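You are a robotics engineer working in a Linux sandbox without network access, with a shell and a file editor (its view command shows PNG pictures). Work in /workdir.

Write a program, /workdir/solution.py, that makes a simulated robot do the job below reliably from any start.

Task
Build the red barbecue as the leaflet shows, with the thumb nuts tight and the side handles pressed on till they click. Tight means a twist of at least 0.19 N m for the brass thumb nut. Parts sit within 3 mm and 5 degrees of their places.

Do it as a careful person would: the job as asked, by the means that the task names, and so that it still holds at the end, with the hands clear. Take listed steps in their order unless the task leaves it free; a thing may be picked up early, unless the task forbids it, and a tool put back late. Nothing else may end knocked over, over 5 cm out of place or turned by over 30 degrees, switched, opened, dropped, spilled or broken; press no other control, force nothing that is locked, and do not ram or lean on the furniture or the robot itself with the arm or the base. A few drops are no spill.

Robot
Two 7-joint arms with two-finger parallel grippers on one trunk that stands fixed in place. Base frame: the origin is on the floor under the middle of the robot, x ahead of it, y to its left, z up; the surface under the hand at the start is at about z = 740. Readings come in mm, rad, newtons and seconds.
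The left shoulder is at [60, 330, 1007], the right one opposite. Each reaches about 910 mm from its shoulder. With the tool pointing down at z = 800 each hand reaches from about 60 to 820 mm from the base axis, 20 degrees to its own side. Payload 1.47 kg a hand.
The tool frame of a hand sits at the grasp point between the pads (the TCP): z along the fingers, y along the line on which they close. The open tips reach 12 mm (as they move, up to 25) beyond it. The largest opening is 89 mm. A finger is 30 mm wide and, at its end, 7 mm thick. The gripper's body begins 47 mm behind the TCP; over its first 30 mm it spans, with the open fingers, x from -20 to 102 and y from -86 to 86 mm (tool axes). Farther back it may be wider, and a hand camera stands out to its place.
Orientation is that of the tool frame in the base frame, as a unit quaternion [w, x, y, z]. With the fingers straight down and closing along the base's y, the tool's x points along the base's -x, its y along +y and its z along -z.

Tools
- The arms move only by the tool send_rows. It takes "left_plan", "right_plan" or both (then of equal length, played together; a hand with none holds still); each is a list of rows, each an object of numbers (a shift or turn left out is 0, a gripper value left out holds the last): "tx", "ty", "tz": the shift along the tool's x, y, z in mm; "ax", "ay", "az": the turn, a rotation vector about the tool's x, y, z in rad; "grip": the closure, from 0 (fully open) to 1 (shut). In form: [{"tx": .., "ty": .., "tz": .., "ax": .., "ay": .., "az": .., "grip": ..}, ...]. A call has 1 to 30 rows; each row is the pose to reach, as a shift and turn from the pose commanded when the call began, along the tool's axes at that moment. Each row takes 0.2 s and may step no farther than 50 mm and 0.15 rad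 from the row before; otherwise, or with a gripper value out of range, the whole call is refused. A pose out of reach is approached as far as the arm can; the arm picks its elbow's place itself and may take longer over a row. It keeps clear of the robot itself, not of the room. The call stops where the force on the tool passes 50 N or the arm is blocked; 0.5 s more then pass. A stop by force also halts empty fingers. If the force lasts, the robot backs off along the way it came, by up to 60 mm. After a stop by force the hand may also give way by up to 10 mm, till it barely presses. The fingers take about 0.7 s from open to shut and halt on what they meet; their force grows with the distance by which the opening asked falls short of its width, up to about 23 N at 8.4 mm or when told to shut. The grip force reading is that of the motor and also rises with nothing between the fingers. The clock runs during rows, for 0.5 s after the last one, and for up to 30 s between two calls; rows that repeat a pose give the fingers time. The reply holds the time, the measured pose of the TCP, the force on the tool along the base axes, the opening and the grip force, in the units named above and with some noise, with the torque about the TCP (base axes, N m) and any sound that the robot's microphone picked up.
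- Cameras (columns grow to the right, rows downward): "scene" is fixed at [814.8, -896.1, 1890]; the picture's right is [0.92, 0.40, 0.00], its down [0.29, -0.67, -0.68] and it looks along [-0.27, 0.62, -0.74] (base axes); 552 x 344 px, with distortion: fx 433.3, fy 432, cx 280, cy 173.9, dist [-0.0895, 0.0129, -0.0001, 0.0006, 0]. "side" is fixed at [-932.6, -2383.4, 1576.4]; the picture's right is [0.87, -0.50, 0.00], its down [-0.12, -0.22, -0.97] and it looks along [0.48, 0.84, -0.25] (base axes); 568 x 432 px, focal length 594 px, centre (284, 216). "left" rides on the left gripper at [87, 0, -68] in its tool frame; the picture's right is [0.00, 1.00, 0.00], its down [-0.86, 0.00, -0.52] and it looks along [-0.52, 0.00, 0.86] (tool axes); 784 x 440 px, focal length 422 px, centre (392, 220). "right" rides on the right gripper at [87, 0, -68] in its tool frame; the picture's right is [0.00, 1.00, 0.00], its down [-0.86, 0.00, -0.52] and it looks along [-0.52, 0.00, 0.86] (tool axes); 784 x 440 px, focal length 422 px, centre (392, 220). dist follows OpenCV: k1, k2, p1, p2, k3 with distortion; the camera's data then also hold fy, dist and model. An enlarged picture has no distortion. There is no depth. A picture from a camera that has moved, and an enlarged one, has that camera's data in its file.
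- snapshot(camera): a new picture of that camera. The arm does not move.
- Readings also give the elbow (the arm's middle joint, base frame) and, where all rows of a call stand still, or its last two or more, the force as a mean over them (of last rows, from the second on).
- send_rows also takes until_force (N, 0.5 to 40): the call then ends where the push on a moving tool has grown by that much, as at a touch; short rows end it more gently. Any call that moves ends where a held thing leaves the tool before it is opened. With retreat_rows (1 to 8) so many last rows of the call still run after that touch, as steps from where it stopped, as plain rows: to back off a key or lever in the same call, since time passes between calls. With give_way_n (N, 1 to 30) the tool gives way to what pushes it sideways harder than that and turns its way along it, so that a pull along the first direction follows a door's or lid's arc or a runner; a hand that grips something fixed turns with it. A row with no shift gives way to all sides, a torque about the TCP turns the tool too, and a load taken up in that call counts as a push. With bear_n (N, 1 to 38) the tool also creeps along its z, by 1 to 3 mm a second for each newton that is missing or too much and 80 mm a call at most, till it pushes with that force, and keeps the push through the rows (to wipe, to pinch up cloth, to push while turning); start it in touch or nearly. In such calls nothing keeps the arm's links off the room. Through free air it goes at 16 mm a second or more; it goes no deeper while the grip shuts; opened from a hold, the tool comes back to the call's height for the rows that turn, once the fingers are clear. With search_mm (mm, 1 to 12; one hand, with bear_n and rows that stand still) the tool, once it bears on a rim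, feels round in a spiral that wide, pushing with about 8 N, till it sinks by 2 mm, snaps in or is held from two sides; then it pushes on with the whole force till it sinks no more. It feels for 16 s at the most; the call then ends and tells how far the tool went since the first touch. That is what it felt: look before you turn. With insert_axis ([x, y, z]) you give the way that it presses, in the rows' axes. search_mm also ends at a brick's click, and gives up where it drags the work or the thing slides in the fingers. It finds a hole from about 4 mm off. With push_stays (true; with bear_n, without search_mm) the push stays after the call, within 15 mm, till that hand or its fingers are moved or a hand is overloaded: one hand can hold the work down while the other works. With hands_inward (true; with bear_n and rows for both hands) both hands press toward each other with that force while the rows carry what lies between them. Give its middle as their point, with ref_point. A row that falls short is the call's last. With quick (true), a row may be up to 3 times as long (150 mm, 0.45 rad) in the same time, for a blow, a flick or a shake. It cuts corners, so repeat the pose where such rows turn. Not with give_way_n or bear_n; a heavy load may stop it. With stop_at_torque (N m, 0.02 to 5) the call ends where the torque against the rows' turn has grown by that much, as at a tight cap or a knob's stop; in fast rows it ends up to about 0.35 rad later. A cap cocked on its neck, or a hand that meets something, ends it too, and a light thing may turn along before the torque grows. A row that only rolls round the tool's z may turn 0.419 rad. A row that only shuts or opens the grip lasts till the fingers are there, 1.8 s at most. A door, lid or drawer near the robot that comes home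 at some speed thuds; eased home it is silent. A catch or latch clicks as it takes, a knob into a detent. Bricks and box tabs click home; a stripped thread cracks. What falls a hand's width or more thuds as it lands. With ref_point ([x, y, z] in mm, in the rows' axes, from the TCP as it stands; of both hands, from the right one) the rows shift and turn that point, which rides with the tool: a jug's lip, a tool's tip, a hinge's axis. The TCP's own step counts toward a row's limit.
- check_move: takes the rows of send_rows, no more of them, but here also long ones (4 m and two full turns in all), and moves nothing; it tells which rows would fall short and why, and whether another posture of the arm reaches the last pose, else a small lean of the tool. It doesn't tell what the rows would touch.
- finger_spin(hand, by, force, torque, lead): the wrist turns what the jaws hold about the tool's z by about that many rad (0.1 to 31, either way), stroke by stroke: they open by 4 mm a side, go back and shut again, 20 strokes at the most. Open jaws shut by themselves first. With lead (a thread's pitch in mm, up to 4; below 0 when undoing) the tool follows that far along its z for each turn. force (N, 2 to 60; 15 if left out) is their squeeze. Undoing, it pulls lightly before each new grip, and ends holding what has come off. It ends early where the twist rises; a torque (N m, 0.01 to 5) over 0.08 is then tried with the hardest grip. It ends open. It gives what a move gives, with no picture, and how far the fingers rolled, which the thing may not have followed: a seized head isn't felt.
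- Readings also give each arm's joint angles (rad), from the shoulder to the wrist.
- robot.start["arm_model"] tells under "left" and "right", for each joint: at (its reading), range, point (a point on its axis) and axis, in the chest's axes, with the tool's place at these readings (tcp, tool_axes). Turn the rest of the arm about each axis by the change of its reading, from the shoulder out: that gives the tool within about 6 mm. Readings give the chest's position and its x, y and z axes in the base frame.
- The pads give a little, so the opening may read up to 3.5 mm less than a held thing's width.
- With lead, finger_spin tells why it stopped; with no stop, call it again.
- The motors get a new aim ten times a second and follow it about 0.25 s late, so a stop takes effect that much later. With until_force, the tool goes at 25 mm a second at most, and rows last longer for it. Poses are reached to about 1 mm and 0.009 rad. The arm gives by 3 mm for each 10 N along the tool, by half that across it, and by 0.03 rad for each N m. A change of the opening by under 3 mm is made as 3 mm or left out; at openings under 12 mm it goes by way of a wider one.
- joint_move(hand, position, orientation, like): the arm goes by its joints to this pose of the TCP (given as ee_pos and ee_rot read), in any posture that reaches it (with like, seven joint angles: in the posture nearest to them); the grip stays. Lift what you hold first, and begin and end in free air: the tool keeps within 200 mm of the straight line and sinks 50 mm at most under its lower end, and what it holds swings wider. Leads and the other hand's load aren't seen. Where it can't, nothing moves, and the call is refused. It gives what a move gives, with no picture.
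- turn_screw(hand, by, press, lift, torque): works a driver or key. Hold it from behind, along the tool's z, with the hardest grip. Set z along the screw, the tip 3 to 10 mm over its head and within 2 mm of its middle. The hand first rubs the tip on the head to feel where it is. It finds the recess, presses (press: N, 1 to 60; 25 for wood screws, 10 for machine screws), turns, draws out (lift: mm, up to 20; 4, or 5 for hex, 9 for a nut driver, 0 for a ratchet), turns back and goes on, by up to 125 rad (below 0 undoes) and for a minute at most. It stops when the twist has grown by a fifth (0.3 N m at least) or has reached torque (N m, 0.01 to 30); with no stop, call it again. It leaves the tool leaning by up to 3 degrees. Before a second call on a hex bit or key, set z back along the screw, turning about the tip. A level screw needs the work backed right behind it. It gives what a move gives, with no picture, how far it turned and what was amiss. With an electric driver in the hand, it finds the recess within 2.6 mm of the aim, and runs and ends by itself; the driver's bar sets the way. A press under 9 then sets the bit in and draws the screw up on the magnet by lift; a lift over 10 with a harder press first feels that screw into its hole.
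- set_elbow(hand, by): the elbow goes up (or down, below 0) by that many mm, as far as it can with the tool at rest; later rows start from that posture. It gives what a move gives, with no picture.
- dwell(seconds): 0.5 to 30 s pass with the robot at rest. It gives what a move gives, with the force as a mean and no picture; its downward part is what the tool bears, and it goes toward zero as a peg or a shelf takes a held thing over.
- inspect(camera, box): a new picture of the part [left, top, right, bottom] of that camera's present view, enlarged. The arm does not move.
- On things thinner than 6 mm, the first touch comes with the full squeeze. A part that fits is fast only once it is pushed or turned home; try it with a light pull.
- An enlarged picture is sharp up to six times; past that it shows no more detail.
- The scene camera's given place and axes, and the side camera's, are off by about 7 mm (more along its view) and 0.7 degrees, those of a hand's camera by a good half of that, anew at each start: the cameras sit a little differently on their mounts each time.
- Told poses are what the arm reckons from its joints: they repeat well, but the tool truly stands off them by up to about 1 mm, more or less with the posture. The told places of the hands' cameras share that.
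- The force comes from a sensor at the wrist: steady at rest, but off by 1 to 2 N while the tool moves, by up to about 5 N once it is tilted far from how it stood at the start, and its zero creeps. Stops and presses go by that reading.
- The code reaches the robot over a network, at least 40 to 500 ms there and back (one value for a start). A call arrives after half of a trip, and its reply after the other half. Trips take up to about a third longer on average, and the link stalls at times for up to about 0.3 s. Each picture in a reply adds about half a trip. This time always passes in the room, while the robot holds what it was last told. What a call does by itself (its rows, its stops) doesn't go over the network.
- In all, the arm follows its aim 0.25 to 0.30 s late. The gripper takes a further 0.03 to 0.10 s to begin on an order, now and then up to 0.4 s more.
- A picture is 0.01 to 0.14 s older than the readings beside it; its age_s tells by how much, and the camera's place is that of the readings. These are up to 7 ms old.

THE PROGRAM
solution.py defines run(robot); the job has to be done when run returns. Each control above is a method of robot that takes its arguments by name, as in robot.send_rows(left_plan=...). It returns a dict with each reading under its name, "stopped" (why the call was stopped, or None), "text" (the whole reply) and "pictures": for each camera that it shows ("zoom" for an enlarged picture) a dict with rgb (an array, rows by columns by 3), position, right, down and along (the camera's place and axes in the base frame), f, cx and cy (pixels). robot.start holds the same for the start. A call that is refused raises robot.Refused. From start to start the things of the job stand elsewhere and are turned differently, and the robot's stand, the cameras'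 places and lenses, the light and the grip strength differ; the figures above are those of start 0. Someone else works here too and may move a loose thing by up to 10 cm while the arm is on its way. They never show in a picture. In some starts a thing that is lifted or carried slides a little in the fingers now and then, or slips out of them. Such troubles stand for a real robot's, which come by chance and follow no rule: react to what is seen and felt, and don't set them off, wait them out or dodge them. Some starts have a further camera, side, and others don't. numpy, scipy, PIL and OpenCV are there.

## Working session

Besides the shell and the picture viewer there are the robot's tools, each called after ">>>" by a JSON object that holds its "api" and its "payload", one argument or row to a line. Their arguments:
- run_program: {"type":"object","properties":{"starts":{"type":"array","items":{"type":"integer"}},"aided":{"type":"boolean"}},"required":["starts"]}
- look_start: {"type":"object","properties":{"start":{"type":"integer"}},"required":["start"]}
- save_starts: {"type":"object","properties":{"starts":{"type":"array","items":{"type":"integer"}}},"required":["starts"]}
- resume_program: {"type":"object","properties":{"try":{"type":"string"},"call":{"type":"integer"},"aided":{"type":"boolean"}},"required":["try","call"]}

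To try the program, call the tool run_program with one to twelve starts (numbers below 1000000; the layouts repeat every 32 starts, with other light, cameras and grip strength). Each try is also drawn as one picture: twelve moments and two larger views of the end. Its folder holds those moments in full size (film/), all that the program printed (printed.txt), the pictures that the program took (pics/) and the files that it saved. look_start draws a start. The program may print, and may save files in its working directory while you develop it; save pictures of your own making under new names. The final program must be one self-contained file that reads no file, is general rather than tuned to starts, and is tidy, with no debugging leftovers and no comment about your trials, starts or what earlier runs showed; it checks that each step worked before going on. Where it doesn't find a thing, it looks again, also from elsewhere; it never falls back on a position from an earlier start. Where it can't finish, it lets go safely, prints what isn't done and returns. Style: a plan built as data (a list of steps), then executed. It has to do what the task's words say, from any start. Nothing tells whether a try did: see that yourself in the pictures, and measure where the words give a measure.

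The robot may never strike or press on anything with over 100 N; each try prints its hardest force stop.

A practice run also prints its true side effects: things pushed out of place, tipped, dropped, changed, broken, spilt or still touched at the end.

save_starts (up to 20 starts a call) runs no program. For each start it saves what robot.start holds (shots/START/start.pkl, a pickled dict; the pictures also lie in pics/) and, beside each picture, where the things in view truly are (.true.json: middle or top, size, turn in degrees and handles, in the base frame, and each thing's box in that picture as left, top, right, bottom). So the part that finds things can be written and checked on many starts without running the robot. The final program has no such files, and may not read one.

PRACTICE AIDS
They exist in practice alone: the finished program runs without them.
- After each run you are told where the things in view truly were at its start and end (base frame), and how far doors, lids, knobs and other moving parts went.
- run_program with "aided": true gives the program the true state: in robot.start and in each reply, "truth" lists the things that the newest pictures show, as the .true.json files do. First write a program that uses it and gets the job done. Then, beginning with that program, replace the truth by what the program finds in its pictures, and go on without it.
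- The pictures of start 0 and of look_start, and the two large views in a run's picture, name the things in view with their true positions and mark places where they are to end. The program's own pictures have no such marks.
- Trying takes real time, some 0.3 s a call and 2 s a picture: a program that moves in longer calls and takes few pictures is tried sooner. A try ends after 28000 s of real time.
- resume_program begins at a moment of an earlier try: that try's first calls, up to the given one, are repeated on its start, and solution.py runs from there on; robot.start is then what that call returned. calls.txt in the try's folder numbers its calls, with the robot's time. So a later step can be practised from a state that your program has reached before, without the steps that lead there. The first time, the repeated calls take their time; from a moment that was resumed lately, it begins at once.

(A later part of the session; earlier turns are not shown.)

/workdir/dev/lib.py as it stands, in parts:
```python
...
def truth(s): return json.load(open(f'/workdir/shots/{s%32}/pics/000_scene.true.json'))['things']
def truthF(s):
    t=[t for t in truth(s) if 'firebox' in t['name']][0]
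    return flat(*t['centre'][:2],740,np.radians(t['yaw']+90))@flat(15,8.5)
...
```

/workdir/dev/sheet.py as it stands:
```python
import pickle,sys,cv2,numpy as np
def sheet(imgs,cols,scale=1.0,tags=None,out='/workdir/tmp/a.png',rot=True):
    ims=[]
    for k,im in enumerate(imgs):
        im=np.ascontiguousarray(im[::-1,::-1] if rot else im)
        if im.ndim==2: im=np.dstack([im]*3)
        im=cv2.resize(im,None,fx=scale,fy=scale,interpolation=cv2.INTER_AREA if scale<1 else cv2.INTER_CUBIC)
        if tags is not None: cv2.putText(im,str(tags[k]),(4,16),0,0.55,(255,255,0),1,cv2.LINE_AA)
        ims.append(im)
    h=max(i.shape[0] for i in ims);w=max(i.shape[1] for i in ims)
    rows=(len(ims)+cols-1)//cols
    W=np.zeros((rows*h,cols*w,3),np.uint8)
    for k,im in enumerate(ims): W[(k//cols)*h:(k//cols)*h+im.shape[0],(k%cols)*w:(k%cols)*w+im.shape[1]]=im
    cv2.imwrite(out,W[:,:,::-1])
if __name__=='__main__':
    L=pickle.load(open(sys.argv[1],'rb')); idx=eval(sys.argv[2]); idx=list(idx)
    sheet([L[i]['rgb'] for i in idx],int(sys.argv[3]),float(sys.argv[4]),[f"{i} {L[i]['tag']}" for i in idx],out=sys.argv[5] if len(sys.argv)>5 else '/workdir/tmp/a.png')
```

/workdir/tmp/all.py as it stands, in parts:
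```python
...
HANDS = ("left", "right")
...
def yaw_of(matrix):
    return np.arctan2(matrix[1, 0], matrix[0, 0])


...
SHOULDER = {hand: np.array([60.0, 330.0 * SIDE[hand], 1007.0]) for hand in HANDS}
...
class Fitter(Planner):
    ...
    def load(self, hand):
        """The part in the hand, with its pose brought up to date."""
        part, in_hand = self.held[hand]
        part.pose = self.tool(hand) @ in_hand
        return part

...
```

```bash
cd /workdir && cat src/70_planner.py src/80_fitter.py src/85_plan.py; cat dev/x_run.py build.sh tmp/plan32.py
```

```text
# ---------------------------------------------------------------------------------------------
# Choosing hands and holds
# ---------------------------------------------------------------------------------------------

PLAY = 6.0          # how much wider than a part the fingers open, at the least
MOST_COST = 7.0


@functools.cache
def holds_of(kind):
    """The costs and the tool poses, in the part's frame, of the ways to hold it; the cheapest first."""
    tip, holds = fingertip(kind.width), []
    pad = np.array([(x, 0, tip - z) for x in range(-15, 16) for z in range(43)])
    for heading, (rank, along) in itertools.product((0, np.pi)[:1 + (kind.turns == 1)], enumerate(kind.holds)):
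        cost = 0.15 * rank + 0.05 * heading
        for lean in np.arange(-15, 16) * 0.1:
            tool = pointing_down((0, 0, 0), heading, lean)
            points = carry(tool, pad)
            lift = kind.sides[0] - points[:, 2].min()
            touch = points[points[:, 2] + lift <= kind.sides[1]].mean(0)
            holds.append((cost + 1.2 * abs(lean), flat(along - touch[0], 0, lift) @ tool))
        for lean, share, side in itertools.product(np.arange(-31, 32) * 0.1, (0.25, 0.75), (0, -11, 11)):
            if not kind.turns or (abs(lean) < 1.2 and not rank):
                spot = (along, 0, np.interp(share, (0, 1), kind.sides))
                holds.append((cost + 1.5 + 0.4 * abs(lean) + 0.03 * abs(side),
                              pointing_down(spot, heading, lean) @ flat(side, 0, 4 - tip)))
    return sorted(holds, key=lambda hold: hold[0])


@functools.cache
def spins(count):
    return np.array([flat(0, 0, 0, 2 * np.pi * index / count) for index in range(count)])


def alike(kind, place):
    """The poses in which a part looks the same as at this one."""
    return place @ spins(kind.turns or 24)


def on_table(part, place):
    """The place, raised or lowered until the part touches the table."""
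    return raised(place, TABLE_Z - carry(place, part.model.corners)[:, 2].min())


@dataclass
class Way:
    """How a hand moves a part from one pose to another."""
    cost: float
    part: Part = None
    hand: str = None
    hold: np.ndarray = None
    start: np.ndarray = None
    end: np.ndarray = None


class Planner(Surveyor):
    """Works out which hand takes which part, and how."""

    def gap(self, part, tool):
        """The room round the open gripper on its way down to this pose, up to 8 mm."""
        gripper, obstacles = Thing(gripper_model(round(part.kind.width + PLAY), True), tool), self.obstacles(part)
        gap = 8.0
        for height in (0, 14, 40):
            gap = clearance(gripper.at(raised(tool, height)), obstacles, gap) if gap > 0 else gap
        return gap

    def stance(self, hand, part, place, hold):
        """The least cost of holding the part at this place, and its pose for that."""
        kind = part.kind
        on_stud = kind is NUT and place[2, 3] > TABLE_Z + BURNER_SEAT and tilt_of(place) < 0.01
        places = alike(kind, place)[::12 if on_stud else 1]
        tools = places @ hold
        lowest = (tools[:, 2, :3] @ gripper_model(round(kind.width), True).corners.T).min(1) + tools[:, 2, 3]
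        handy = ((tools[:, 2, 2] < 0.1) & (np.abs(tools[:, 2, 1]) < 0.6) & (lowest > TABLE_Z + 0.8)
                 & (np.linalg.norm(tools[:, :3, 3] - WRIST_TO_TCP[2] * tools[:, :3, 2] - SHOULDER[hand], axis=1) < 730))
        options = [(*best_posture(hand, turned @ hold), turned) for turned in places[handy]]
        best = (np.inf, None)
        for joints, strain, turned in sorted(options, key=lambda option: option[1]):
            tool = turned @ hold
            crossing, over = max(-SIDE[hand] * tool[1, 3], 0) / 500, raised(tool, kind.lead + 45)
            if strain + crossing >= best[0]:
                break
            above, strain_above = best_posture(hand, over, joints, 0.1)
            if (above is not None and self.limb_room(hand, joints, 15) >= 15
                    and self.keeps_off(hand, over, above, [ASIDE[OTHER[hand]]])):
                gap = self.gap(part, tool)
                cost = max(strain, strain_above) + 0.02 * (8 - gap) ** 2 + crossing
                if gap > 0.5 and cost < best[0]:
                    best = (cost, turned)
        return best

    def best_way(self, parts, goal, memo, square=False, limit=MOST_COST):
        """The cheapest way to move one of the parts, rather an early one, to the goal; if square, without a lean."""
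        def stance(part, place):
            key = (hand, id(part), id(hold), place.tobytes())
            if key not in memo:
                memo[key] = self.stance(hand, part, place, hold)
            return memo[key]

        best = Way(limit)
        for (cost, hold), hand in itertools.product(holds_of(parts[0].kind)[:1 if square else None], HANDS):
            for rank, part in enumerate(parts):
                spent = cost + 0.4 * rank
                if spent < best.cost:
                    taking, start = stance(part, part.pose)
                    if spent + taking < best.cost:
                        setting, end = stance(part, goal)
                        if spent + taking + setting < best.cost:
                            best = Way(spent + taking + setting, part, hand, hold, start, end)
        return best

    def free_spots(self, part, tilt=0.0):
        """Poses on the table with room round them, those handy for both hands first."""
        middle = (part.model.low + part.model.high) / 2
        spots = carry(self.table.pose, area((0, 0), TABLE.high[:2] - 60, 0, 25))
        far = np.max([np.linalg.norm(spots - SHOULDER[hand], axis=1) for hand in HANDS], axis=0)
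        yaws = np.arange(4 if tilt else 1 + (part.kind.turns > 0)) * np.pi / 2
        taken, obstacles, room = [], self.obstacles(part), 45 if tilt else 22
        for spot in spots[np.argsort(far)]:
            if all(np.linalg.norm(spot - other) > 60 for other in taken):
                places = [on_table(part, flat(*spot, yaw) @ pose(turn=(0, tilt, 0)) @ pose(-middle)) for yaw in yaws]
                places = [place for place in places if all(
                    clearance(part.at(raised(place, height)), obstacles, room) >= room for height in (0, 40, 80))]
                taken += [spot] * bool(places)
                yield from places

    def next_way(self, parts, goal, square, halts):
        """The way to the goal, or else the way to a halt from which the part can be taken there."""
        memo = {}
        best = direct = self.best_way(parts, goal, memo, square)
        for part in parts if best.cost > 2.0 else ():
            for halt in itertools.chain(halts, itertools.islice(self.free_spots(part), 8)):
                first = self.best_way([part], halt, memo, limit=best.cost - 1.2)
                if first.part:
                    start, part.pose = part.pose, halt
                    first.cost += 1.2 + self.best_way([part], goal, memo, square, best.cost - 1.2 - first.cost).cost
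                    part.pose = start
                    best = first if first.cost < best.cost - 0.01 else best
        if not best.part and not parts[0].kind.turns and tilt_of(parts[0].pose) > 1.0:
            best = self.righting_way(parts[0], memo)
        if not best.part:
            raise Trouble(f"no hand can take a {parts[0].kind.name} to its place")
        return best, best is direct

    def righting_way(self, part, memo):
        """The way to turn a round part so far that it falls from its head on its side, or from its side on its foot."""
        best = Way(2 * MOST_COST)
        for halt in itertools.islice(self.free_spots(part, 1.83 if tilt_of(part.pose) > 2.2 else 0.26), 16):
            way = self.best_way([part], halt, memo, limit=best.cost)
            best = way if way.part else best
        return best


# ---------------------------------------------------------------------------------------------
# Taking, setting and fastening parts
# ---------------------------------------------------------------------------------------------

IN_HAND = np.array([3.0, 1.0, 3.0, 0.015, 0.08, 0.015])      # how far a part may be off in the tool's frame
NUT_TORQUE = 0.2
NUT_OPENING = 29.0


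@dataclass
class Stroke:
    """A turn of the nut that keeps the fingers clear of the tent brackets and the burner."""
    angle: float        # to either side
    rows: int
    offset: float       # of the fingers' middle from the stud, towards the knobs
    height: float       # of the fingertips over the table


RUNNING, TESTING, TIGHTENING = Stroke(0.42, 6, 8.5, 69.5), Stroke(0.3, 12, 6.0, 67.0), Stroke(0.3, 5, 6.0, 67.0)


class Fitter(Planner):
    """Moves parts to their seats."""

    def load(self, hand):
        """The part in the hand, with its pose brought up to date."""
        part, in_hand = self.held[hand]
        part.pose = self.tool(hand) @ in_hand
        return part

    def tool_for(self, hand, place, height=0.0):
        """The tool pose that has the part in the hand so high over this place."""
        return raised(place, height) @ inverse(self.held[hand][1])

    def go(self, hand, *waypoints, **options):
        stop = self.move(hand, *waypoints, **options)
        if stop:
            raise Trouble(f"the {hand} hand was stopped: {stop}")

    def take(self, way):
        hand, part, kind = way.hand, way.part, way.part.kind
        part.pose = way.start
        tool = part.pose @ way.hold
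        hover = part.probes()[:, 2].max() - carry(tool, (0, 0, fingertip(kind.width)))[2] + 30
        self.travel(hand, raised(tool, hover))
        self.grip(hand, kind.width + PLAY + min(self.gap(part, tool), 4))
        seen = fit(part, [self.snap(hand)], self.things(part), (3, 3, 0.7, 0.003, 0.003, 0.03), (3, 1.5, 0.7),
                   pose(part.middle()))
        if seen.match < 0.3:
            raise Trouble(f"the {kind.name} isn't where it was")
        part.pose = seen.pose
        tool = part.pose @ way.hold
        self.go(hand, raised(tool, hover - 20))
        if self.move(hand, tool, step=4.0, until_force=6):
            if apart(self.tool(hand), tool)[0] > 3:
                raise Trouble(f"the fingers met something on their way round the {kind.name}")
            self.go(hand, raised(self.aim[hand], 1.5))
        self.grip(hand, 0)
        if not -4.5 < self.opening(hand) - kind.width < 2:
            raise Trouble(f"the fingers didn't close on the {kind.name}")
        self.held[hand] = (part, inverse(way.hold))
        self.go(hand, raised(self.aim[hand], 20), step=8.0)

    def aligned(self, view, blockers):
        """The view, its camera's pose corrected by the firebox that it shows."""
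        seen = fit(self.firebox, [view], blockers, (1, 1, 1, 0.003, 0.003, 0.003), (2, 1, 0.5), view.camera)
        if seen.match > 0.3:
            view.camera = self.firebox.pose @ inverse(seen.pose) @ view.camera
        return view

    def watch(self, hand, part):
        """A picture of the part at this hand, taken by the other one from where it tells most, or None."""
        other, tool = OTHER[hand], self.aim[hand]
        blockers, frame = [*self.things(part), self.gripper(hand)], pose(part.middle())
        lever = np.array([1, 1, 1, part.radius(), part.radius(), part.radius() * (part.kind.turns > 0) + 1e-3])

        def knowledge(sight):
            points, tangents = visible_edges(part, sight, blockers, 60)
            motion = sight.motion(points, tangents, frame)[2] / sight.scale(points) / lever if len(points) else np.zeros((1, 6))
            return motion.T @ motion

        known = knowledge(Sight(tool @ CAMERA_IN_TOOL, self.opening(hand))) + 0.1 * np.eye(6)

        def fault(sight):
            doubt = np.sqrt(np.diag(np.linalg.inv(known + knowledge(sight)))[:6 if part.kind.turns else 5].sum())
            return 3 * doubt + np.linalg.norm(sight.camera[:3, 3] - frame[:3, 3]) / 500

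        post, _ = self.viewpoint(other, part.middle(), (300 + part.radius() / 2, 480), fault,
                                 other_poses=[raised(tool, -part.kind.lead - 12), raised(tool, 60)])
        if post is None or not self.follow(other, post):
            return None
        return self.snap(other, surroundings(part.probes(), 45))

    def measure(self, hand, part, spread, frame):
        """The fit of a part at the firebox and near this hand, from the pictures of both hands."""
        views = [view for view in (self.snap(hand), self.watch(hand, part)) if view]
        others = [*self.things(part, self.firebox), views[0].gripper()]
        rough = fit(part, views, [self.firebox, *others], spread, (4, 2), frame)
        views = [self.aligned(view, [*others, part.at(rough.pose)]) for view in views]
        return fit(part.at(rough.pose), views, [self.firebox, *others], spread, (1.5, 0.8, 0.4), frame)

    def bring(self, hand, seat):
        """Takes the part in the hand to just over its seat, and lines it up by sight."""
        lead = self.held[hand][0].kind.lead
        self.travel(hand, self.tool_for(hand, seat, lead + 10))
        for _ in range(3):
            part = self.load(hand)
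            seen = self.measure(hand, part, IN_HAND, self.tool(hand) @ flat(0, 0, 15))
            if seen.match < 0.3:
                raise Trouble(f"the {part.kind.name} isn't in the fingers as it was")
            shift = np.linalg.norm(part.at(seen.pose).probes() - part.probes(), axis=1).max()
            self.held[hand] = (part, inverse(self.tool(hand)) @ seen.pose)
            self.go(hand, self.tool_for(hand, seat, lead + (5 if shift < 4 else 10)), step=10.0)
            if shift < 4:
                return

    def lower(self, hand, seat, force=4.0):
        """Lowers the part until it bears on something; tells how high over its seat it is then."""
        stop = self.move(hand, self.tool_for(hand, seat, -3), step=1.2, until_force=force)
        return self.height_over(hand, seat)

    def height_over(self, hand, seat):
        return (self.load(hand).middle() - self.load(hand).at(seat).middle())[2]

    def feel_in(self, hand, seat, force=9.0):
        """Feels round for the seat with the part bearing on its rim, and pushes it home."""
        down = -self.aim[hand][2, :3]
        self.send(hand, [self.aim[hand]] * 2, bear_n=force, search_mm=3, insert_axis=down.tolist())
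        return self.height_over(hand, seat)

    def inspect_nut(self, part):
        views = self.look_round(part, 2)
        centre = brass_spot(views, self.table, self.things(part, *self.parts), part.middle(), 16)
        part.pose = fit_nut(centre, views, self.things(part)).pose

    def release(self, hand):
        part = self.load(hand)
        self.grip(hand, part.kind.width + PLAY)
        del self.held[hand]
        top = part.probes()[:, 2].max() - carry(self.aim[hand], (0, 0, fingertip(part.kind.width)))[2]
        self.go(hand, raised(self.aim[hand], top + 30), step=10.0)

    def strokes(self, hand, axis, stroke, count, **options):
        """Turns the nut on this axis with so many strokes; tells whether its twist stopped them."""
        def tool(angle):
            return axis @ flat(0, 0, 0, angle) @ pointing_down((-stroke.offset, 0, stroke.height + fingertip(NUT.width)), heading)

        heading = 0.0 if self.aim[hand][:3, 0] @ axis[:3, 0] > 0 else np.pi
        forth = [tool(angle) for angle in np.linspace(stroke.angle, -stroke.angle, stroke.rows + 1)]
        back = forth[::-1]
        self.go(hand, forth[0], step=4.0)
        stop = self.send(hand, (forth + back) * count, ([0] * len(forth) + [NUT_OPENING] * len(back)) * count,
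                         **options)
        if stop:
            self.grip(hand, NUT_OPENING)
        if stop and "torque" not in stop:
            raise Trouble(f"turning the nut was stopped: {stop}")
        return bool(stop)

    def screw(self, hand):
        """Runs the nut in the hand down its stud and tightens it."""
        self.send(hand, [self.aim[hand]] * 3, bear_n=4.0)
        axis = flat(*self.load(hand).pose[:2, 3], TABLE_Z, yaw_of(self.firebox.pose))
        self.grip(hand, NUT_OPENING)
        for _ in range(32):
            if (self.strokes(hand, axis, RUNNING, 2, stop_at_torque=NUT_TORQUE)
                    and self.strokes(hand, axis, TESTING, 1, stop_at_torque=NUT_TORQUE)):
                self.strokes(hand, axis, TIGHTENING, 2)
                self.go(hand, axis @ pointing_down((0, 0, self.aim[hand][2, 3] - TABLE_Z),
                                                   0.0 if self.aim[hand][:3, 0] @ axis[:3, 0] > 0 else np.pi))
                return
        raise Trouble("the nut doesn't come tight")

    def press(self, hand, part):
        """Presses on the middle of the part with shut fingers until it clicks."""
        top = carry(part.pose, (0, 0, part.model.high[2]))
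        tool = pointing_down(top + UP * fingertip(0), yaw_of(self.aim[hand]))
        self.go(hand, raised(tool, 20))
        self.grip(hand, 0)
        self.go(hand, raised(tool, 6))
        self.move(hand, raised(tool, -6), step=1.2, until_force=4.0)
        for force in (12.0, 22.0, 34.0):
            self.send(hand, [self.aim[hand]] * 6, bear_n=force)
            if "click" in self.state["text"]:
                break
        self.go(hand, raised(tool, 30))

    def mount(self, step, later):
        """Takes a part to the step's seat, by way of a halt if need be."""
        goal = self.firebox.pose @ step.seat
        halts = [self.firebox.pose @ other.seat for other in later if other.kind is step.kind and not other.fastening]
        parts = sorted((part for part in self.parts if part.kind is step.kind and not part.mounted),
                       key=lambda part: -part.middle()[1] * step.seat[1, 3])
        way, direct = self.next_way(parts, goal, step.fastening == "screw", halts)
        if step.kind is NUT:
            self.inspect_nut(way.part)
            way, direct = self.next_way([way.part], goal, True, halts)
        hand, part = way.hand, way.part
        self.take(way)
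        if way.end[2, 3] < TABLE_Z + 30:
            self.travel(hand, self.tool_for(hand, way.end, 10))
        else:
            self.bring(hand, way.end)
        if self.lower(hand, way.end) > 1.5 + {"screw": 7.5, "click": 5}.get(step.fastening, 0):
            self.feel_in(hand, way.end)
        if direct and step.fastening == "screw":
            self.screw(hand)
        self.release(hand)
        if direct and step.fastening == "click":
            self.press(hand, part)
        if direct:
            part.pose = way.end
            seen = self.measure(hand, part, (2, 2, 2, 0.03, 0.03, 0.03), pose(part.middle()))
            part.pose, part.mounted = seen.pose, True
        return direct


# ---------------------------------------------------------------------------------------------
# The plan
# ---------------------------------------------------------------------------------------------

@dataclass(eq=False)
class Step:
    """A part and its seat in the firebox's frame."""
    name: str
    kind: Kind
    seat: np.ndarray
    fastening: str = None


def row(kind, names, x, ys, z, yaw=0.0, fastening=None):
    return [Step(f"{name} {kind.name}".strip(), kind, flat(x, y, z, yaw), fastening) for name, y in zip(names, ys)]


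THREE = ("left", "middle", "right")
PLAN = [
    *row(BURNER, THREE, STUD_X, BAYS, BURNER_SEAT),
    *row(NUT, THREE, STUD_X, BAYS, BURNER_SEAT + TAB, fastening="screw"),
    *row(CHANNEL, HANDS, 12, (59, -59), 58.8, np.pi / 2),
    *row(TENT, THREE, 0, BAYS, 81),
    *row(GRATE, THREE[::-1], 0, BAYS[::-1], 104.8),
    *row(HANDLE, HANDS, 0, (209, -209), 79, fastening="click"),
    *row(CUP, [""], -102, [-212], 47.3),
    *row(POST, HANDS, 112, (192, -192), 75),
    *row(RACK, [""], 112, [0], 183, np.pi / 2),
]

def run(robot):
    b = Fitter(robot); steps = list(eval(open('/workdir/tmp/last.txt').read())); last = steps[-1] + 1
    try:
        first = resumed(b)
        if first is None:
            b.survey(); first = 0
        _QUIET[0] = False
        for k in [k for k in steps if k >= first]:
            checkpoint(b, k); st = PLAN[k]; say('=== STEP', k, st.name)
            for leg in range(3):
                if b.mount(st, PLAN[k + 1:]): break
            p = min((p for p in b.parts if p.mounted and p.kind is st.kind), key=lambda p: apart(p.pose, b.firebox.pose @ st.seat)[0])
            say('RESULT', st.name, min((tw(inverse(s) @ p.pose) for s in alike(st.kind, b.firebox.pose @ st.seat)), key=lambda t: abs(t[5])).round(1))
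        checkpoint(b, last)
    except Exception:
        say(traceback.format_exc()); save_state(b)
#!/bin/bash
# build.sh            -> clean solution.py
# build.sh dev/x.py   -> solution.py with hooks and an experiment's own run()
cd /workdir
cat src/*.py > solution.py
if [ -n "$1" ]; then cat dev/hooks.py "$@" >> solution.py; fi
python3 -m py_compile solution.py
import sys; sys.path.insert(0,'/workdir/dev')
from lib import *
from mock import Mock
KT={'burner':BURNER,'tent':TENT,'grate':GRATE,'channel':CHANNEL,'post':POST,'rack':RACK,'cup':CUP}
def bench(s):
    b=Planner(Mock()); Fb=truthF(s); b.firebox=Thing(FIREBOX,Fb); T=truth(s); posts=[]
    for t in T:
        k=next((K for n,K in KT.items() if n in t['name']),None)
        if k is None: continue
        yaw=np.radians(t['yaw']+(0 if k in (CHANNEL,RACK) else 90)); mid=(k.model.low+k.model.high)/2*(1,1,0)
        b.parts.append(Part(k.model,flat(*t['centre'][:2],744 if k is POST else 740,yaw)@pose(-mid),k))
        if k is POST: posts.append(b.parts[-1].pose)
    c=np.array([t['centre'][:2] for t in T]); 
    b.table=Thing(TABLE,flat(Fb[0,3]+25,Fb[1,3],740)); b.leaflet=Thing(LEAFLET,b.table.pose@flat(140,0))
    return b
if __name__=='__main__':
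  for s in map(int,sys.argv[1:]):
    b=bench(s); line=[]; t00=time.time()
    for k,st in enumerate(PLAN):
        if st.kind in (NUT,HANDLE): continue
        goal=b.firebox.pose@st.seat; t0=time.time(); out=''; hard=False
        for leg in range(3):
            parts=sorted((p for p in b.parts if p.kind is st.kind and not p.mounted),key=lambda part: -part.middle()[1] * st.seat[1, 3])
            halts=[b.firebox.pose@o.seat for o in PLAN[k+1:] if o.kind is st.kind and not o.fastening]
            try: w,direct=b.next_way(parts,goal,st.fastening=='screw',halts)
            except (Trouble,IndexError) as e:
                out+=' FAIL'+str([carry(inverse(b.firebox.pose),p.middle())[:2].round() for p in parts]); hard=True
                if parts: parts[0].pose=goal; parts[0].mounted=True
                break
            T=w.start@w.hold; out+=f' {w.hand[0]}{w.cost:.1f}/{np.arcsin(T[2,0]):.1f}'+('' if direct else f' via {w.end[:3,3].round()}'); hard|=w.cost>2.5 or not direct
            w.part.pose=w.end
            if direct: w.part.mounted=True; break
        if hard: line.append(st.name+out)
    print(s,b.firebox.pose[:2,3].round(),'%.0fs'%(time.time()-t00),' | '.join(line),flush=True)
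```

```bash
cd /workdir && cat dev/hooks.py dev/lib.py dev/mock.py tmp/show.py tmp/log.sh tmp/det.py; cat tmp/o1.txt tmp/o2.txt
```

```text
# ---- development hooks (never part of the final program) ----
import pickle, time, os, json, traceback
np.set_printoptions(suppress=True, linewidth=200, precision=2)
_LOG = open('dev.txt', 'w'); _T0 = time.time(); _N = [0]; _VIEWS = []
def say(*a): print(f'[{_N[0]}]', *a, file=_LOG, flush=True)
def tw(M): return twist_of(M) * [1, 1, 1, 1e3, 1e3, 1e3]
_call = Arms.call
def _logged_call(self, control, **k):
    try: r = _call(self, control, **k)
    except Trouble as e: say('REFUSED', e); raise
    _N[0] += 1
    if r.get('stopped') or control not in ('send_rows', 'snapshot', 'inspect', 'joint_move') or 'bear_n' in k or any(w in r['text'] for w in ('reach', 'sound', 'heard', 'click', 'thud')):
        say(control, 'stopped:', str(r.get('stopped')).split('; the commanded')[0], '|', ' / '.join(l for l in r['text'].split('\n') if not l.startswith(('left_', 'right_', 'chest', 'time', 'left joints', 'right joints', 'stopped in row')))[:600], *[(h, self.force(h).round(1), self.tool(h)[2, 3]) for h in HANDS if 'bear_n' in k and h + '_plan' in k])
    return r
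Arms.call = _logged_call
_snap = Bench.snap
def _logged_snap(self, hand, zoom_on=None):
    v = _snap(self, hand, zoom_on); v.n = _N[0]; v.zoom = zoom_on is not None
    _VIEWS.append(dict(n=v.n, hand=hand, zoom=v.zoom, opening=v.opening, told=v.told, focal=v.focal, centre=v.centre)); return v
Bench.snap = _logged_snap
_travel = Bench.travel
def _logged_travel(self, hand, goal):
    t = time.time(); _travel(self, hand, goal); q = best_posture(hand, goal)[0]
    _QUIET[0] or say('travel', hand, goal[:3, 3].round(), 'err', np.round(apart(goal, self.tool(hand)), 3), 'q', self.joints(hand).round(1))
Bench.travel = _logged_travel
def save_state(b, **more):
    pickle.dump(dict(views=_VIEWS, fits=_FITS, mounts=b.mounts, firebox=b.firebox and b.firebox.pose, table=b.table and b.table.pose, leaflet=b.leaflet and b.leaflet.pose, board=b.board and b.board.pose, parts=[(p.kind.name, p.pose, p.mounted) for p in b.parts], **more), open('state.pkl', 'wb'))
def start_number(): return int(os.getcwd().split('start')[-1])
def truth_of(s): return json.load(open(f'/workdir/shots/{s % 32}/pics/000_scene.true.json'))['things']

KBN = {k.name: k for k in KINDS}
def restore(b, S):
    b.mounts = S['mounts']; b.firebox = Thing(FIREBOX, S['firebox']); b.table = Thing(TABLE, S['table']); b.leaflet = Thing(LEAFLET, S['leaflet']); b.board = S['board'] is not None and Thing(BOARD, S['board']) or None
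    b.parts = [Part(KBN[n].model, T, KBN[n], m) for n, T, m in S['parts']]; b.aim = S['aim']
_CK = {}
def checkpoint(b, k):
    _CK[k] = dict(k=k, n=_N[0], time=b.state['time'], aim=dict(b.aim), mounts=b.mounts, firebox=b.firebox.pose, table=b.table.pose, leaflet=b.leaflet.pose, board=b.board and b.board.pose, parts=[(p.kind.name, p.pose, p.mounted) for p in b.parts])
    pickle.dump(_CK, open('ck.pkl', 'wb')); say('CHECKPOINT', k, 'time %.1f cpu %.0f real %.0f' % (b.state['time'], time.process_time(), time.time() - _T0)); save_state(b)
def resumed(b):
    """the checkpoint named in tmp/resume.txt (run folder, step), if this is a resumed try"""
    if b.state['time'] < 1: return None
    run, k = open('/workdir/tmp/resume.txt').read().split(); S = pickle.load(open(f'/workdir/runs/{run}/ck.pkl', 'rb'))[int(k)]
    restore(b, S); _N[0] = S['n']; say('resumed', run, k, S['time'], b.state['time']); return int(k)
def wrap_method(cls, name, after):
    old = getattr(cls, name)
    def new(self, *a, **k):
        r = old(self, *a, **k); after(self, r, *a, **k); return r
    setattr(cls, name, new)
def F(b, hand): return 'F', b.force(hand).round(1), 'T', np.round(b.state[hand + '_ft_torque'], 2), 'w', b.opening(hand)
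_fit = fit
_QUIET = [True]
def fit(thing, views, blockers, spread, reaches, frame=None):
    r = _fit(thing, views, blockers, spread, reaches, frame)
    if not _QUIET[0]:
        f = pose(thing.middle()) if frame is None or thing.model is not FIREBOX else frame
        say('   fit', getattr(getattr(thing, 'kind', None), 'name', 'firebox' if thing.model is FIREBOX else '-'), [v.n for v in views], 'match %.2f' % r.match, 'moved', tw(inverse(f) @ r.pose @ inverse(thing.pose) @ f).round(1))
        _FITS.append(dict(ns=[v.n for v in views], cams=[v.camera for v in views], kind=[k.name for k in KINDS if k.model is thing.model], pose=r.pose))
    return r
_FITS = []
def quietly(name):
    old = globals()[name]
    def new(*a, **k):
        q = _QUIET[0]; _QUIET[0] = True
        try: r = old(*a, **k)
        finally: _QUIET[0] = q
        if isinstance(r, Fit): q or say('  ', name, 'match %.2f' % r.match, r.pose[:3, 3].round(1), 'tilt %.2f' % tilt_of(r.pose))
        return r
    globals()[name] = new
for _name in ('fit_nut', 'find_lying', 'calibrate', 'find_board'): quietly(_name)
if 'Fitter' in globals():
    wrap_method(Planner, 'next_way', lambda b, r, *a: say('WAY', r[0].hand, 'cost %.2f' % r[0].cost, 'lean %.2f' % np.arcsin((r[0].start @ r[0].hold)[2, 0]), 'from', r[0].start[:3, 3].round(), 'to', r[0].end[:3, 3].round(), 'direct' if r[1] else 'HALT'))
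    wrap_method(Fitter, 'take', lambda b, r, way: say('took', *F(b, way.hand)))
    wrap_method(Fitter, 'feel_in', lambda b, r, hand, seat, *a, **k: say('felt in: height %.1f' % r, 'off', tw(inverse(seat) @ b.load(hand).pose).round(1), *F(b, hand)))
    wrap_method(Fitter, 'screw', lambda b, r, hand, *a: say('screwed', *F(b, hand), 't', b.state['time']))
    wrap_method(Fitter, 'lower', lambda b, r, hand, seat, *a, **k: say('lowered: height %.1f' % r, 'off', tw(inverse(seat) @ b.load(hand).pose).round(1), *F(b, hand)))
import pickle,json,glob,os,sys,time
exec(compile(''.join(open(f).read() for f in sorted(glob.glob('/workdir/src/*.py'))),'/workdir/tmp/all.py','exec'))
open('/workdir/tmp/all.py','w').write(''.join(open(f).read() for f in sorted(glob.glob('/workdir/src/*.py'))))
sys.path.insert(0,'/workdir/dev')
from sheet import sheet
np.set_printoptions(suppress=True,linewidth=200,precision=2)
def truth(s): return json.load(open(f'/workdir/shots/{s%32}/pics/000_scene.true.json'))['things']
def truthF(s):
    t=[t for t in truth(s) if 'firebox' in t['name']][0]
    return flat(*t['centre'][:2],740,np.radians(t['yaw']+90))@flat(15,8.5)
def logviews(run,mounts=None):
    L=pickle.load(open(f'/workdir/runs/{run}/log.pkl','rb'))
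    return [View(p,p['hand'],p['reading'][p['hand']+'_gripper_width'] if 'reading' in p else 88,np.eye(4) if mounts is None else mounts[p['hand']]) for p in L]
def draw(view,things,blockers=(),scale=1,im=None,col=(0,255,0)):
    if im is None: im=cv2.resize(view.rgb,None,fx=scale,fy=scale,interpolation=cv2.INTER_CUBIC)
    for t in things:
        P,T=visible_edges(t,view,[b for b in blockers if b is not t],5000)
        for u,v in zip(view.pixels(P-T*.3),view.pixels(P+T*.3)):
            cv2.line(im,tuple((((u+.5)*scale-.5)*16).astype(int)),tuple((((v+.5)*scale-.5)*16).astype(int)),col,1,cv2.LINE_AA,4)
    return im
def tw(M): return twist_of(M)*[1,1,1,1e3,1e3,1e3]
def load_run(run):
    """state and views (dict by my call number) of a run"""
    d=glob.glob(f'/workdir/runs/{run}*')[0]; S=pickle.load(open(d+'/state.pkl','rb'))
    fs=[f for f in sorted(glob.glob(d+'/pics/*.png'),key=lambda f:int(os.path.basename(f).split('_')[0])) if not os.path.basename(f).startswith('000')]
    fs=fs[len(fs)-len(S['views']):]
    class Lazy(dict):
        def __missing__(self,n):
            k=[v['n'] for v in S['views']].index(n); v=S['views'][k]; T=v['told']
            pic=dict(rgb=np.ascontiguousarray(cv2.imread(fs[k])[:,:,::-1]),position=T[:3,3],right=T[:3,0],down=T[:3,1],along=T[:3,2],f=v['focal'],cx=v['centre'][0]+.5,cy=v['centre'][1]+.5)
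            w=View(pic,v['hand'],v['opening'],S['mounts'][v['hand']]); w.n=n; w.file=fs[k]; self[n]=w; return w
    S['ns']=[v['n'] for v in S['views']]
    return S,Lazy()
from lib import *
class Mock:
    class Refused(Exception): pass
    def __init__(s):
        s.T={h:HOME[h] for h in HANDS}; s.q={h:best_posture(h,HOME[h])[0] for h in HANDS}; s.w={h:0. for h in HANDS}; s.t=0; s.start=s.reply()
    def reply(s,text=''):
        r=dict(stopped=None,text=text,time=s.t)
        for h in HANDS:
            x,y,z,w=Rotation.from_matrix(s.T[h][:3,:3]).as_quat()
            r.update({h+'_ee_pos':s.T[h][:3,3].tolist(),h+'_ee_rot':[w,x,y,z],h+'_joint angles':s.q[h],h+'_gripper_width':s.w[h],h+'_contact_force':[0,0,0],h+'_ft_torque':[0,0,0],h+'_elbow':limb_points(h,s.q[h])[0]})
        return r
    def send_rows(s,**k):
        for h in HANDS:
            T0=s.T[h]
            for r in k.get(h+'_plan',[]):
                v=[r.get(n,0) for n in ROW_KEYS]; T=T0@pose(v[:3],v[3:]); d,a=apart(T,s.T[h]); assert d<50.1 and a<.42,(d,a)
                q=best_posture(h,T,s.q[h])[0]; s.t+=.2
                if q is None: return s.reply('out of reach')
                s.T[h],s.q[h]=T,q
                if 'grip' in r: s.w[h]=88.7*(1-r['grip'])
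        s.t+=.5; return s.reply()
    def joint_move(s,hand,position,orientation,like):
        w,x,y,z=orientation; s.T[hand]=pose(position,Rotation.from_quat([x,y,z,w]).as_rotvec()); s.q[hand]=np.array(like); s.t+=4; return s.reply()
    def pic(s,h):
        C=s.T[h]@CAMERA_IN_TOOL; return dict(rgb=np.zeros((440,784,3),np.uint8),position=C[:3,3],right=C[:3,0],down=C[:3,1],along=C[:3,2],f=422,cx=392,cy=220)
    def snapshot(s,camera): return dict(pictures={camera:s.pic(camera)},text='')
    def inspect(s,camera,box): return dict(pictures={'zoom':s.pic(camera)},text='')
import sys; sys.path.insert(0,'/workdir/dev')
from lib import *
# show.py RUN n n n ... : views with the last fits that used them
S,W=load_run(sys.argv[1]); K={k.name:k for k in KINDS}; ims=[]
plain='-p' in sys.argv
for n in [int(a) for a in sys.argv[2:] if a!='-p']:
    v=W[n]; fs=[f for f in S['fits'] if n in f['ns'] and f['kind']]
    im=v.rgb.copy()
    if fs and not plain:
        f=fs[-1]; v.camera=f['cams'][f['ns'].index(n)]; fb=Thing(FIREBOX,S['firebox']); t=Thing(K[f['kind'][0]].model,f['pose'])
        im=draw(v,[fb],[t],im=im,col=(0,160,255)); im=draw(v,[t],[fb],im=im)
    im=cv2.resize(im,(784,440)); cv2.putText(im,str(n),(5,20),0,.7,(255,255,0),2); ims.append(im)
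while len(ims)%2: ims.append(ims[0]*0)
cv2.imwrite('/workdir/tmp/a.png',np.vstack([np.hstack(ims[i:i+2]) for i in range(0,len(ims),2)])[:,:,::-1])
#!/bin/bash
# log.sh RUN : the short form of a dev log
cd /workdir; d=$(ls -d runs/$1* | head -1)
grep -v "travel\|fit firebox\|CHECKP" $d/dev.txt | sed 's/stopped: stopped in row/row/; s/the force on the tool changed by as much as was asked/touch/; s/np.float64//g; s/array//g; s/  */ /g' | cut -c1-${2:-330}; cat $d/printed.txt
import sys; sys.path.insert(0,'/workdir/dev')
from lib import *
from mock import Mock
NAME={'short burner tube':BURNER,'short heat tent':TENT,'narrow iron grate':GRATE,'flame channel':CHANNEL,'rack post':POST,'warming rack':RACK,'grease cup':CUP}
for r in sys.argv[1:]:
    s=int(r.split('start')[1]); S,W=load_run(r); V=[W[n] for n in S['survey'][:18]]; t0=time.time()
    for v in V: v.camera,v.mount=v.told,np.eye(4)
    b=Surveyor(Mock()); b.firebox=Thing(FIREBOX,truthF(s)@flat(6,-5,0,.01)); b.leaflet=Thing(LEAFLET,b.firebox.pose@flat(150,0)); b.table=Thing(TABLE,flat(*b.firebox.pose[:2,3],740))
    print(r,calibrate(b.firebox,V,b.mounts,True),calibrate(b.firebox,V,b.mounts,False),tw(inverse(truthF(s))@b.firebox.pose),[tw(m) for m in b.mounts.values()],'%.0fs'%(time.time()-t0))
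    b.find_table_and_leaflet(V); b.find_parts(V); T=truth(s)
    err = lambda p: min([np.linalg.norm(p.middle()[:2] - t['centre'][:2]) for t in T if NAME.get(t['name']) is p.kind] + [-1] * (p.kind in (NUT, HANDLE)))
    print('   ',' '.join(f'{p.kind.name[-4:]}:{err(p):.0f}' if p.kind is not NUT else str(p.pose[:3,3].round()) for p in b.parts), 'missing', [k.name for k in KINDS if b.missing(k)],'%.0fs'%(time.time()-t0))
    S.update(mounts=b.mounts,firebox=b.firebox.pose,table=b.table.pose,leaflet=b.leaflet.pose,board=b.board and b.board.pose,parts=[(p.kind.name,p.pose,False) for p in b.parts]); pickle.dump(S,open(f'/workdir/runs/{r}/state.pkl','wb'))
0 [509. 212.] 8s warming rack FAIL[array([-216.,    2.])]
2 [517. 142.] 9s right burner r2.9/0.0 | right heat tent FAIL[array([ 374., -403.])]
4 [569.  74.] 8s right flame channel FAIL[array([-196.,  128.])] | right heat tent FAIL[array([ 294., -434.])]
6 [569.  83.] 8s 
8 [582. -28.] 5s 
10 [530. 183.] 7s 
12 [562.  88.] 8s 
14 [542. 202.] 8s 
16 [550. 119.] 7s left flame channel FAIL[array([-198.,  143.]), array([-197., -123.])] | right flame channel FAIL[array([-197., -123.])]
18 [594. 146.] 7s right heat tent FAIL[array([ 187., -432.])]
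20 [519. 224.] 6s right flame channel FAIL[array([-196.,  -22.])]
22 [590.  17.] 9s grease cup r3.6/-0.6
24 [539.  38.] 8s warming rack FAIL[array([-223.,   -3.])]
26 [599.  -3.] 6s 
28 [509. 169.] 8s warming rack l2.7/-0.6
30 [574. 100.] 9s warming rack FAIL[array([-237.,  -41.])]
1 [606. -14.] 6s 
3 [566.  92.] 7s 
5 [531.  20.] 6s 
7 [568.  93.] 8s right heat tent FAIL[array([ 233., -399.])]
9 [594. 114.] 9s right flame channel FAIL[array([-206., -130.])]
11 [525.  56.] 7s 
13 [540. 125.] 7s right heat tent FAIL[array([ 323., -389.])]
15 [545.  87.] 8s 
17 [525. 153.] 9s warming rack FAIL[array([-226.,  -23.])]
19 [642.  -4.] 6s right heat tent FAIL[array([ 224., -436.])]
21 [619.  74.] 15s right flame channel FAIL[array([-217.,  -40.])] | right heat tent FAIL[array([ 298., -332.])] | left rack post r1.4/0.0 via [402.  -0. 740.] l0.1/0.1
23 [554.  52.] 7s right flame channel FAIL[array([-202.,   -9.])]
25 [546. 112.] 8s right heat tent FAIL[array([ 222., -510.])]
27 [524.  27.] 7s 
29 [571.  92.] 9s warming rack FAIL[array([-236.,  -13.])]
31 [537.  91.] 8s right flame channel FAIL[array([-217.,   47.])]
```

View /workdir/start0/pics/000_scene.png

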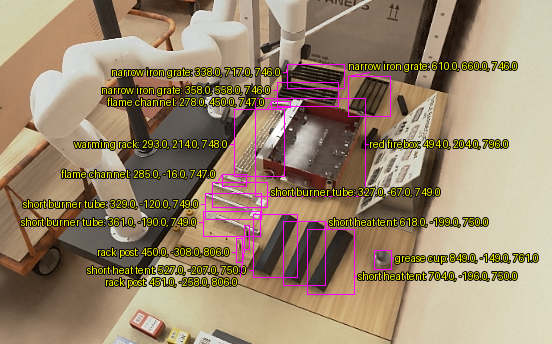

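```bash
cd /workdir && ls runs/ runs/024_start65 runs/024_start65/film; python3 -c "
import json
for t in json.load(open('shots/0/pics/000_scene.true.json'))['things']: print(t)"
```

```text
runs/:
003_start0
004_start0
005_start0
006_start32
007_start64
007_start65
007_start66
007_start67
007_start68
007_start69
007_start70
007_start71
007_start72
007_start73
007_start74
007_start75
008_start65
009_start65
010_start65
011_start0
011_start32
012_start65
013_start65
014_start101
014_start102
014_start103
014_start96
014_start97
014_start98
015_start65
016_start65
017_start65
018_start65
019_start65
020_start65
021_start65
022_start65
023_start65
024_start65

runs/024_start65:
calls.txt
ck.pkl
dev.txt
film
film.png
pics
printed.txt
solution.py
state.pkl

runs/024_start65/film:
00_171s.png
01_181s.png
02_202s.png
03_219s.png
04_232s.png
05_261s.png
06_275s.png
07_307s.png
08_324s.png
09_343s.png
10_381s.png
11_383s.png
{'name': 'red firebox', 'centre': [494.0, 204.0, 796.0], 'size': [462.0, 290.0, 111.0], 'yaw': -90.0, 'tilt': 0, 'foot_top_z': [740.0, 851.0], 'box': [255, 98, 365, 196]}
{'name': 'short burner tube', 'centre': [327.0, -67.0, 749.0], 'size': [28.0, 202.0, 19.0], 'yaw': -91.0, 'tilt': 0, 'foot_top_z': [740.0, 759.0], 'box': [212, 182, 267, 207]}
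{'name': 'short heat tent', 'centre': [527.0, -207.0, 750.0], 'size': [54.0, 226.0, 20.0], 'yaw': 0.0, 'tilt': 0, 'foot_top_z': [740.0, 760.0], 'box': [253, 214, 297, 277]}
{'name': 'narrow iron grate', 'centre': [358.0, 558.0, 746.0], 'size': [112.0, 250.0, 13.0], 'yaw': -86.0, 'tilt': 0, 'foot_top_z': [740.0, 753.0], 'box': [277, 82, 338, 106]}
{'name': 'short burner tube', 'centre': [329.0, -120.0, 749.0], 'size': [28.0, 202.0, 19.0], 'yaw': -92.0, 'tilt': 0, 'foot_top_z': [740.0, 759.0], 'box': [205, 193, 261, 219]}
{'name': 'short heat tent', 'centre': [618.0, -199.0, 750.0], 'size': [54.0, 226.0, 20.0], 'yaw': 0.0, 'tilt': 0, 'foot_top_z': [740.0, 760.0], 'box': [283, 221, 325, 285]}
{'name': 'narrow iron grate', 'centre': [338.0, 717.0, 746.0], 'size': [112.0, 250.0, 13.0], 'yaw': -86.0, 'tilt': 0, 'foot_top_z': [740.0, 753.0], 'box': [287, 64, 344, 88]}
{'name': 'short burner tube', 'centre': [361.0, -190.0, 749.0], 'size': [28.0, 202.0, 19.0], 'yaw': 88.0, 'tilt': 0, 'foot_top_z': [740.0, 759.0], 'box': [203, 211, 260, 236]}
{'name': 'short heat tent', 'centre': [704.0, -196.0, 750.0], 'size': [54.0, 226.0, 20.0], 'yaw': -6.0, 'tilt': 0, 'foot_top_z': [740.0, 760.0], 'box': [307, 229, 354, 294]}
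{'name': 'narrow iron grate', 'centre': [610.0, 660.0, 746.0], 'size': [112.0, 250.0, 13.0], 'yaw': -3.0, 'tilt': 0, 'foot_top_z': [740.0, 753.0], 'box': [348, 76, 390, 116]}
{'name': 'flame channel', 'centre': [278.0, 450.0, 747.0], 'size': [90.0, 13.0, 14.0], 'yaw': 16.0, 'tilt': 0, 'foot_top_z': [740.0, 754.0], 'box': [271, 101, 290, 107]}
{'name': 'rack post', 'centre': [451.0, -258.0, 806.0], 'size': [12.0, 12.0, 124.0], 'yaw': -91.0, 'tilt': 0, 'foot_top_z': [744.0, 868.0], 'box': [244, 225, 249, 249]}
{'name': 'flame channel', 'centre': [285.0, -16.0, 747.0], 'size': [90.0, 13.0, 14.0], 'yaw': 0.0, 'tilt': 0, 'foot_top_z': [740.0, 754.0], 'box': [222, 174, 246, 186]}
{'name': 'rack post', 'centre': [450.0, -308.0, 806.0], 'size': [12.0, 12.0, 124.0], 'yaw': -91.0, 'tilt': 0, 'foot_top_z': [744.0, 868.0], 'box': [236, 238, 242, 262]}
{'name': 'warming rack', 'centre': [293.0, 214.0, 748.0], 'size': [403.0, 56.0, 16.0], 'yaw': -92.0, 'tilt': 0, 'foot_top_z': [740.0, 756.0], 'box': [234, 109, 284, 176]}
{'name': 'grease cup', 'centre': [849.0, -149.0, 761.0], 'size': [51.0, 51.0, 42.0], 'yaw': -1.0, 'tilt': 0, 'foot_top_z': [740.0, 782.0], 'box': [374, 250, 391, 269]}
```

```bash
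cd /workdir && cat > tmp/q.py <<'E'
import sys; sys.path.insert(0,'/workdir/dev')
from lib import *
for s in range(32):
    F=truthF(s); out=[]
    for t in truth(s):
        c=np.array(t['centre']); d=min(np.linalg.norm(c[:2]-SHOULDER[h][:2]) for h in HANDS)
        if d>690: out.append(f"{t['name'].split()[-1]} {c[:2]} d{d:.0f} yaw{t['yaw']:.0f}")
    print(s,F[:2,3].round(),'%.2f'%yaw_of(F),' | '.join(out))
E
python3 tmp/q.py
```

```text
0 [509. 212.] 0.00 cup [ 849. -149.] d809 yaw-1
1 [606. -14.] 0.05 tent [ 844. -482.] d799 yaw-47 | cup [ 754. -315.] d694 yaw99
2 [517. 142.] -0.05 tent [ 870. -280.] d812 yaw11
3 [566.  92.] 0.03 tent [ 826. -396.] d769 yaw-84 | cup [ 764. -188.] d718 yaw50
4 [569.  74.] 0.00 tent [ 863. -361.] d804 yaw-175 | cup [ 760. -189.] d714 yaw-85
5 [531.  20.] -0.05 tent [ 795. -383.] d737 yaw58
6 [569.  83.] -0.02 tent [ 809. -413.] d754 yaw140 | cup [ 749. -167.] d708 yaw-73
7 [568.  93.] 0.02 tent [ 808. -302.] d749 yaw173
8 [582. -28.] -0.10 tent [ 836. -496.] d794 yaw128 | cup [ 854. -351.] d794 yaw-142
9 [594. 114.] -0.10 tent [ 784. -350.] d724 yaw159 | grate [810. 513.] d772 yaw-103 | cup [ 844. -147.] d805 yaw144
10 [530. 183.] -0.09 tent [ 783. -307.] d723 yaw-79
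11 [525.  56.] 0.02 tent [ 780. -361.] d721 yaw-7 | cup [ 765. -187.] d719 yaw-15
12 [562.  88.] -0.02 tent [ 756. -486.] d713 yaw-29
13 [540. 125.] -0.03 tent [ 850. -275.] d792 yaw8 | cup [ 749. -201.] d701 yaw92
14 [542. 202.] 0.00 tent [ 784. -248.] d729 yaw39 | cup [742. -32.] d744 yaw-118
15 [545.  87.] 0.05 tent [ 781. -445.] d730 yaw-104 | cup [ 780. -236.] d726 yaw-85
16 [550. 119.] -0.02 tent [ 785. -295.] d726 yaw-104 | cup [ 779. -163.] d738 yaw55
17 [525. 153.] 0.03 cup [ 835. -260.] d778 yaw105
18 [594. 146.] 0.07 tent [ 811. -272.] d753 yaw10
19 [642.  -4.] 0.05 tent [ 888. -427.] d834 yaw4
20 [519. 224.] 0.00 tent [ 782. -222.] d730 yaw106 | grate [769. 608.] d762 yaw-49 | cup [734. -77.] d720 yaw-12
21 [619.  74.] 0.00 tent [ 917. -259.] d860 yaw-138
22 [590.  17.] -0.09 tent [ 817. -445.] d766 yaw-147 | cup [ 837. -214.] d786 yaw119
23 [554.  52.] 0.02 tent [ 807. -459.] d758 yaw40 | cup [ 767. -298.] d708 yaw-12
24 [539.  38.] 0.05 tent [ 783. -318.] d723 yaw94
25 [546. 112.] 0.03 tent [ 785. -390.] d727 yaw-178 | cup [ 799. -191.] d752 yaw-38
26 [599.  -3.] -0.02 tent [ 753. -445.] d702 yaw0 | cup [ 907. -375.] d848 yaw-55
27 [524.  27.] 0.05 tent [ 760. -456.] d711 yaw-139 | cup [ 753. -299.] d694 yaw-116
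28 [509. 169.] -0.03 tent [ 771. -308.] d711 yaw27 | cup [ 753. -143.] d718 yaw-61
29 [571.  92.] 0.02 tent [ 751. -361.] d692 yaw-1 | cup [ 926. -200.] d876 yaw-71
30 [574. 100.] -0.03 tent [ 847. -380.] d789 yaw115 | cup [ 885. -192.] d836 yaw140
31 [537.  91.] 0.12 cup [ 777. -402.] d721 yaw-4
```

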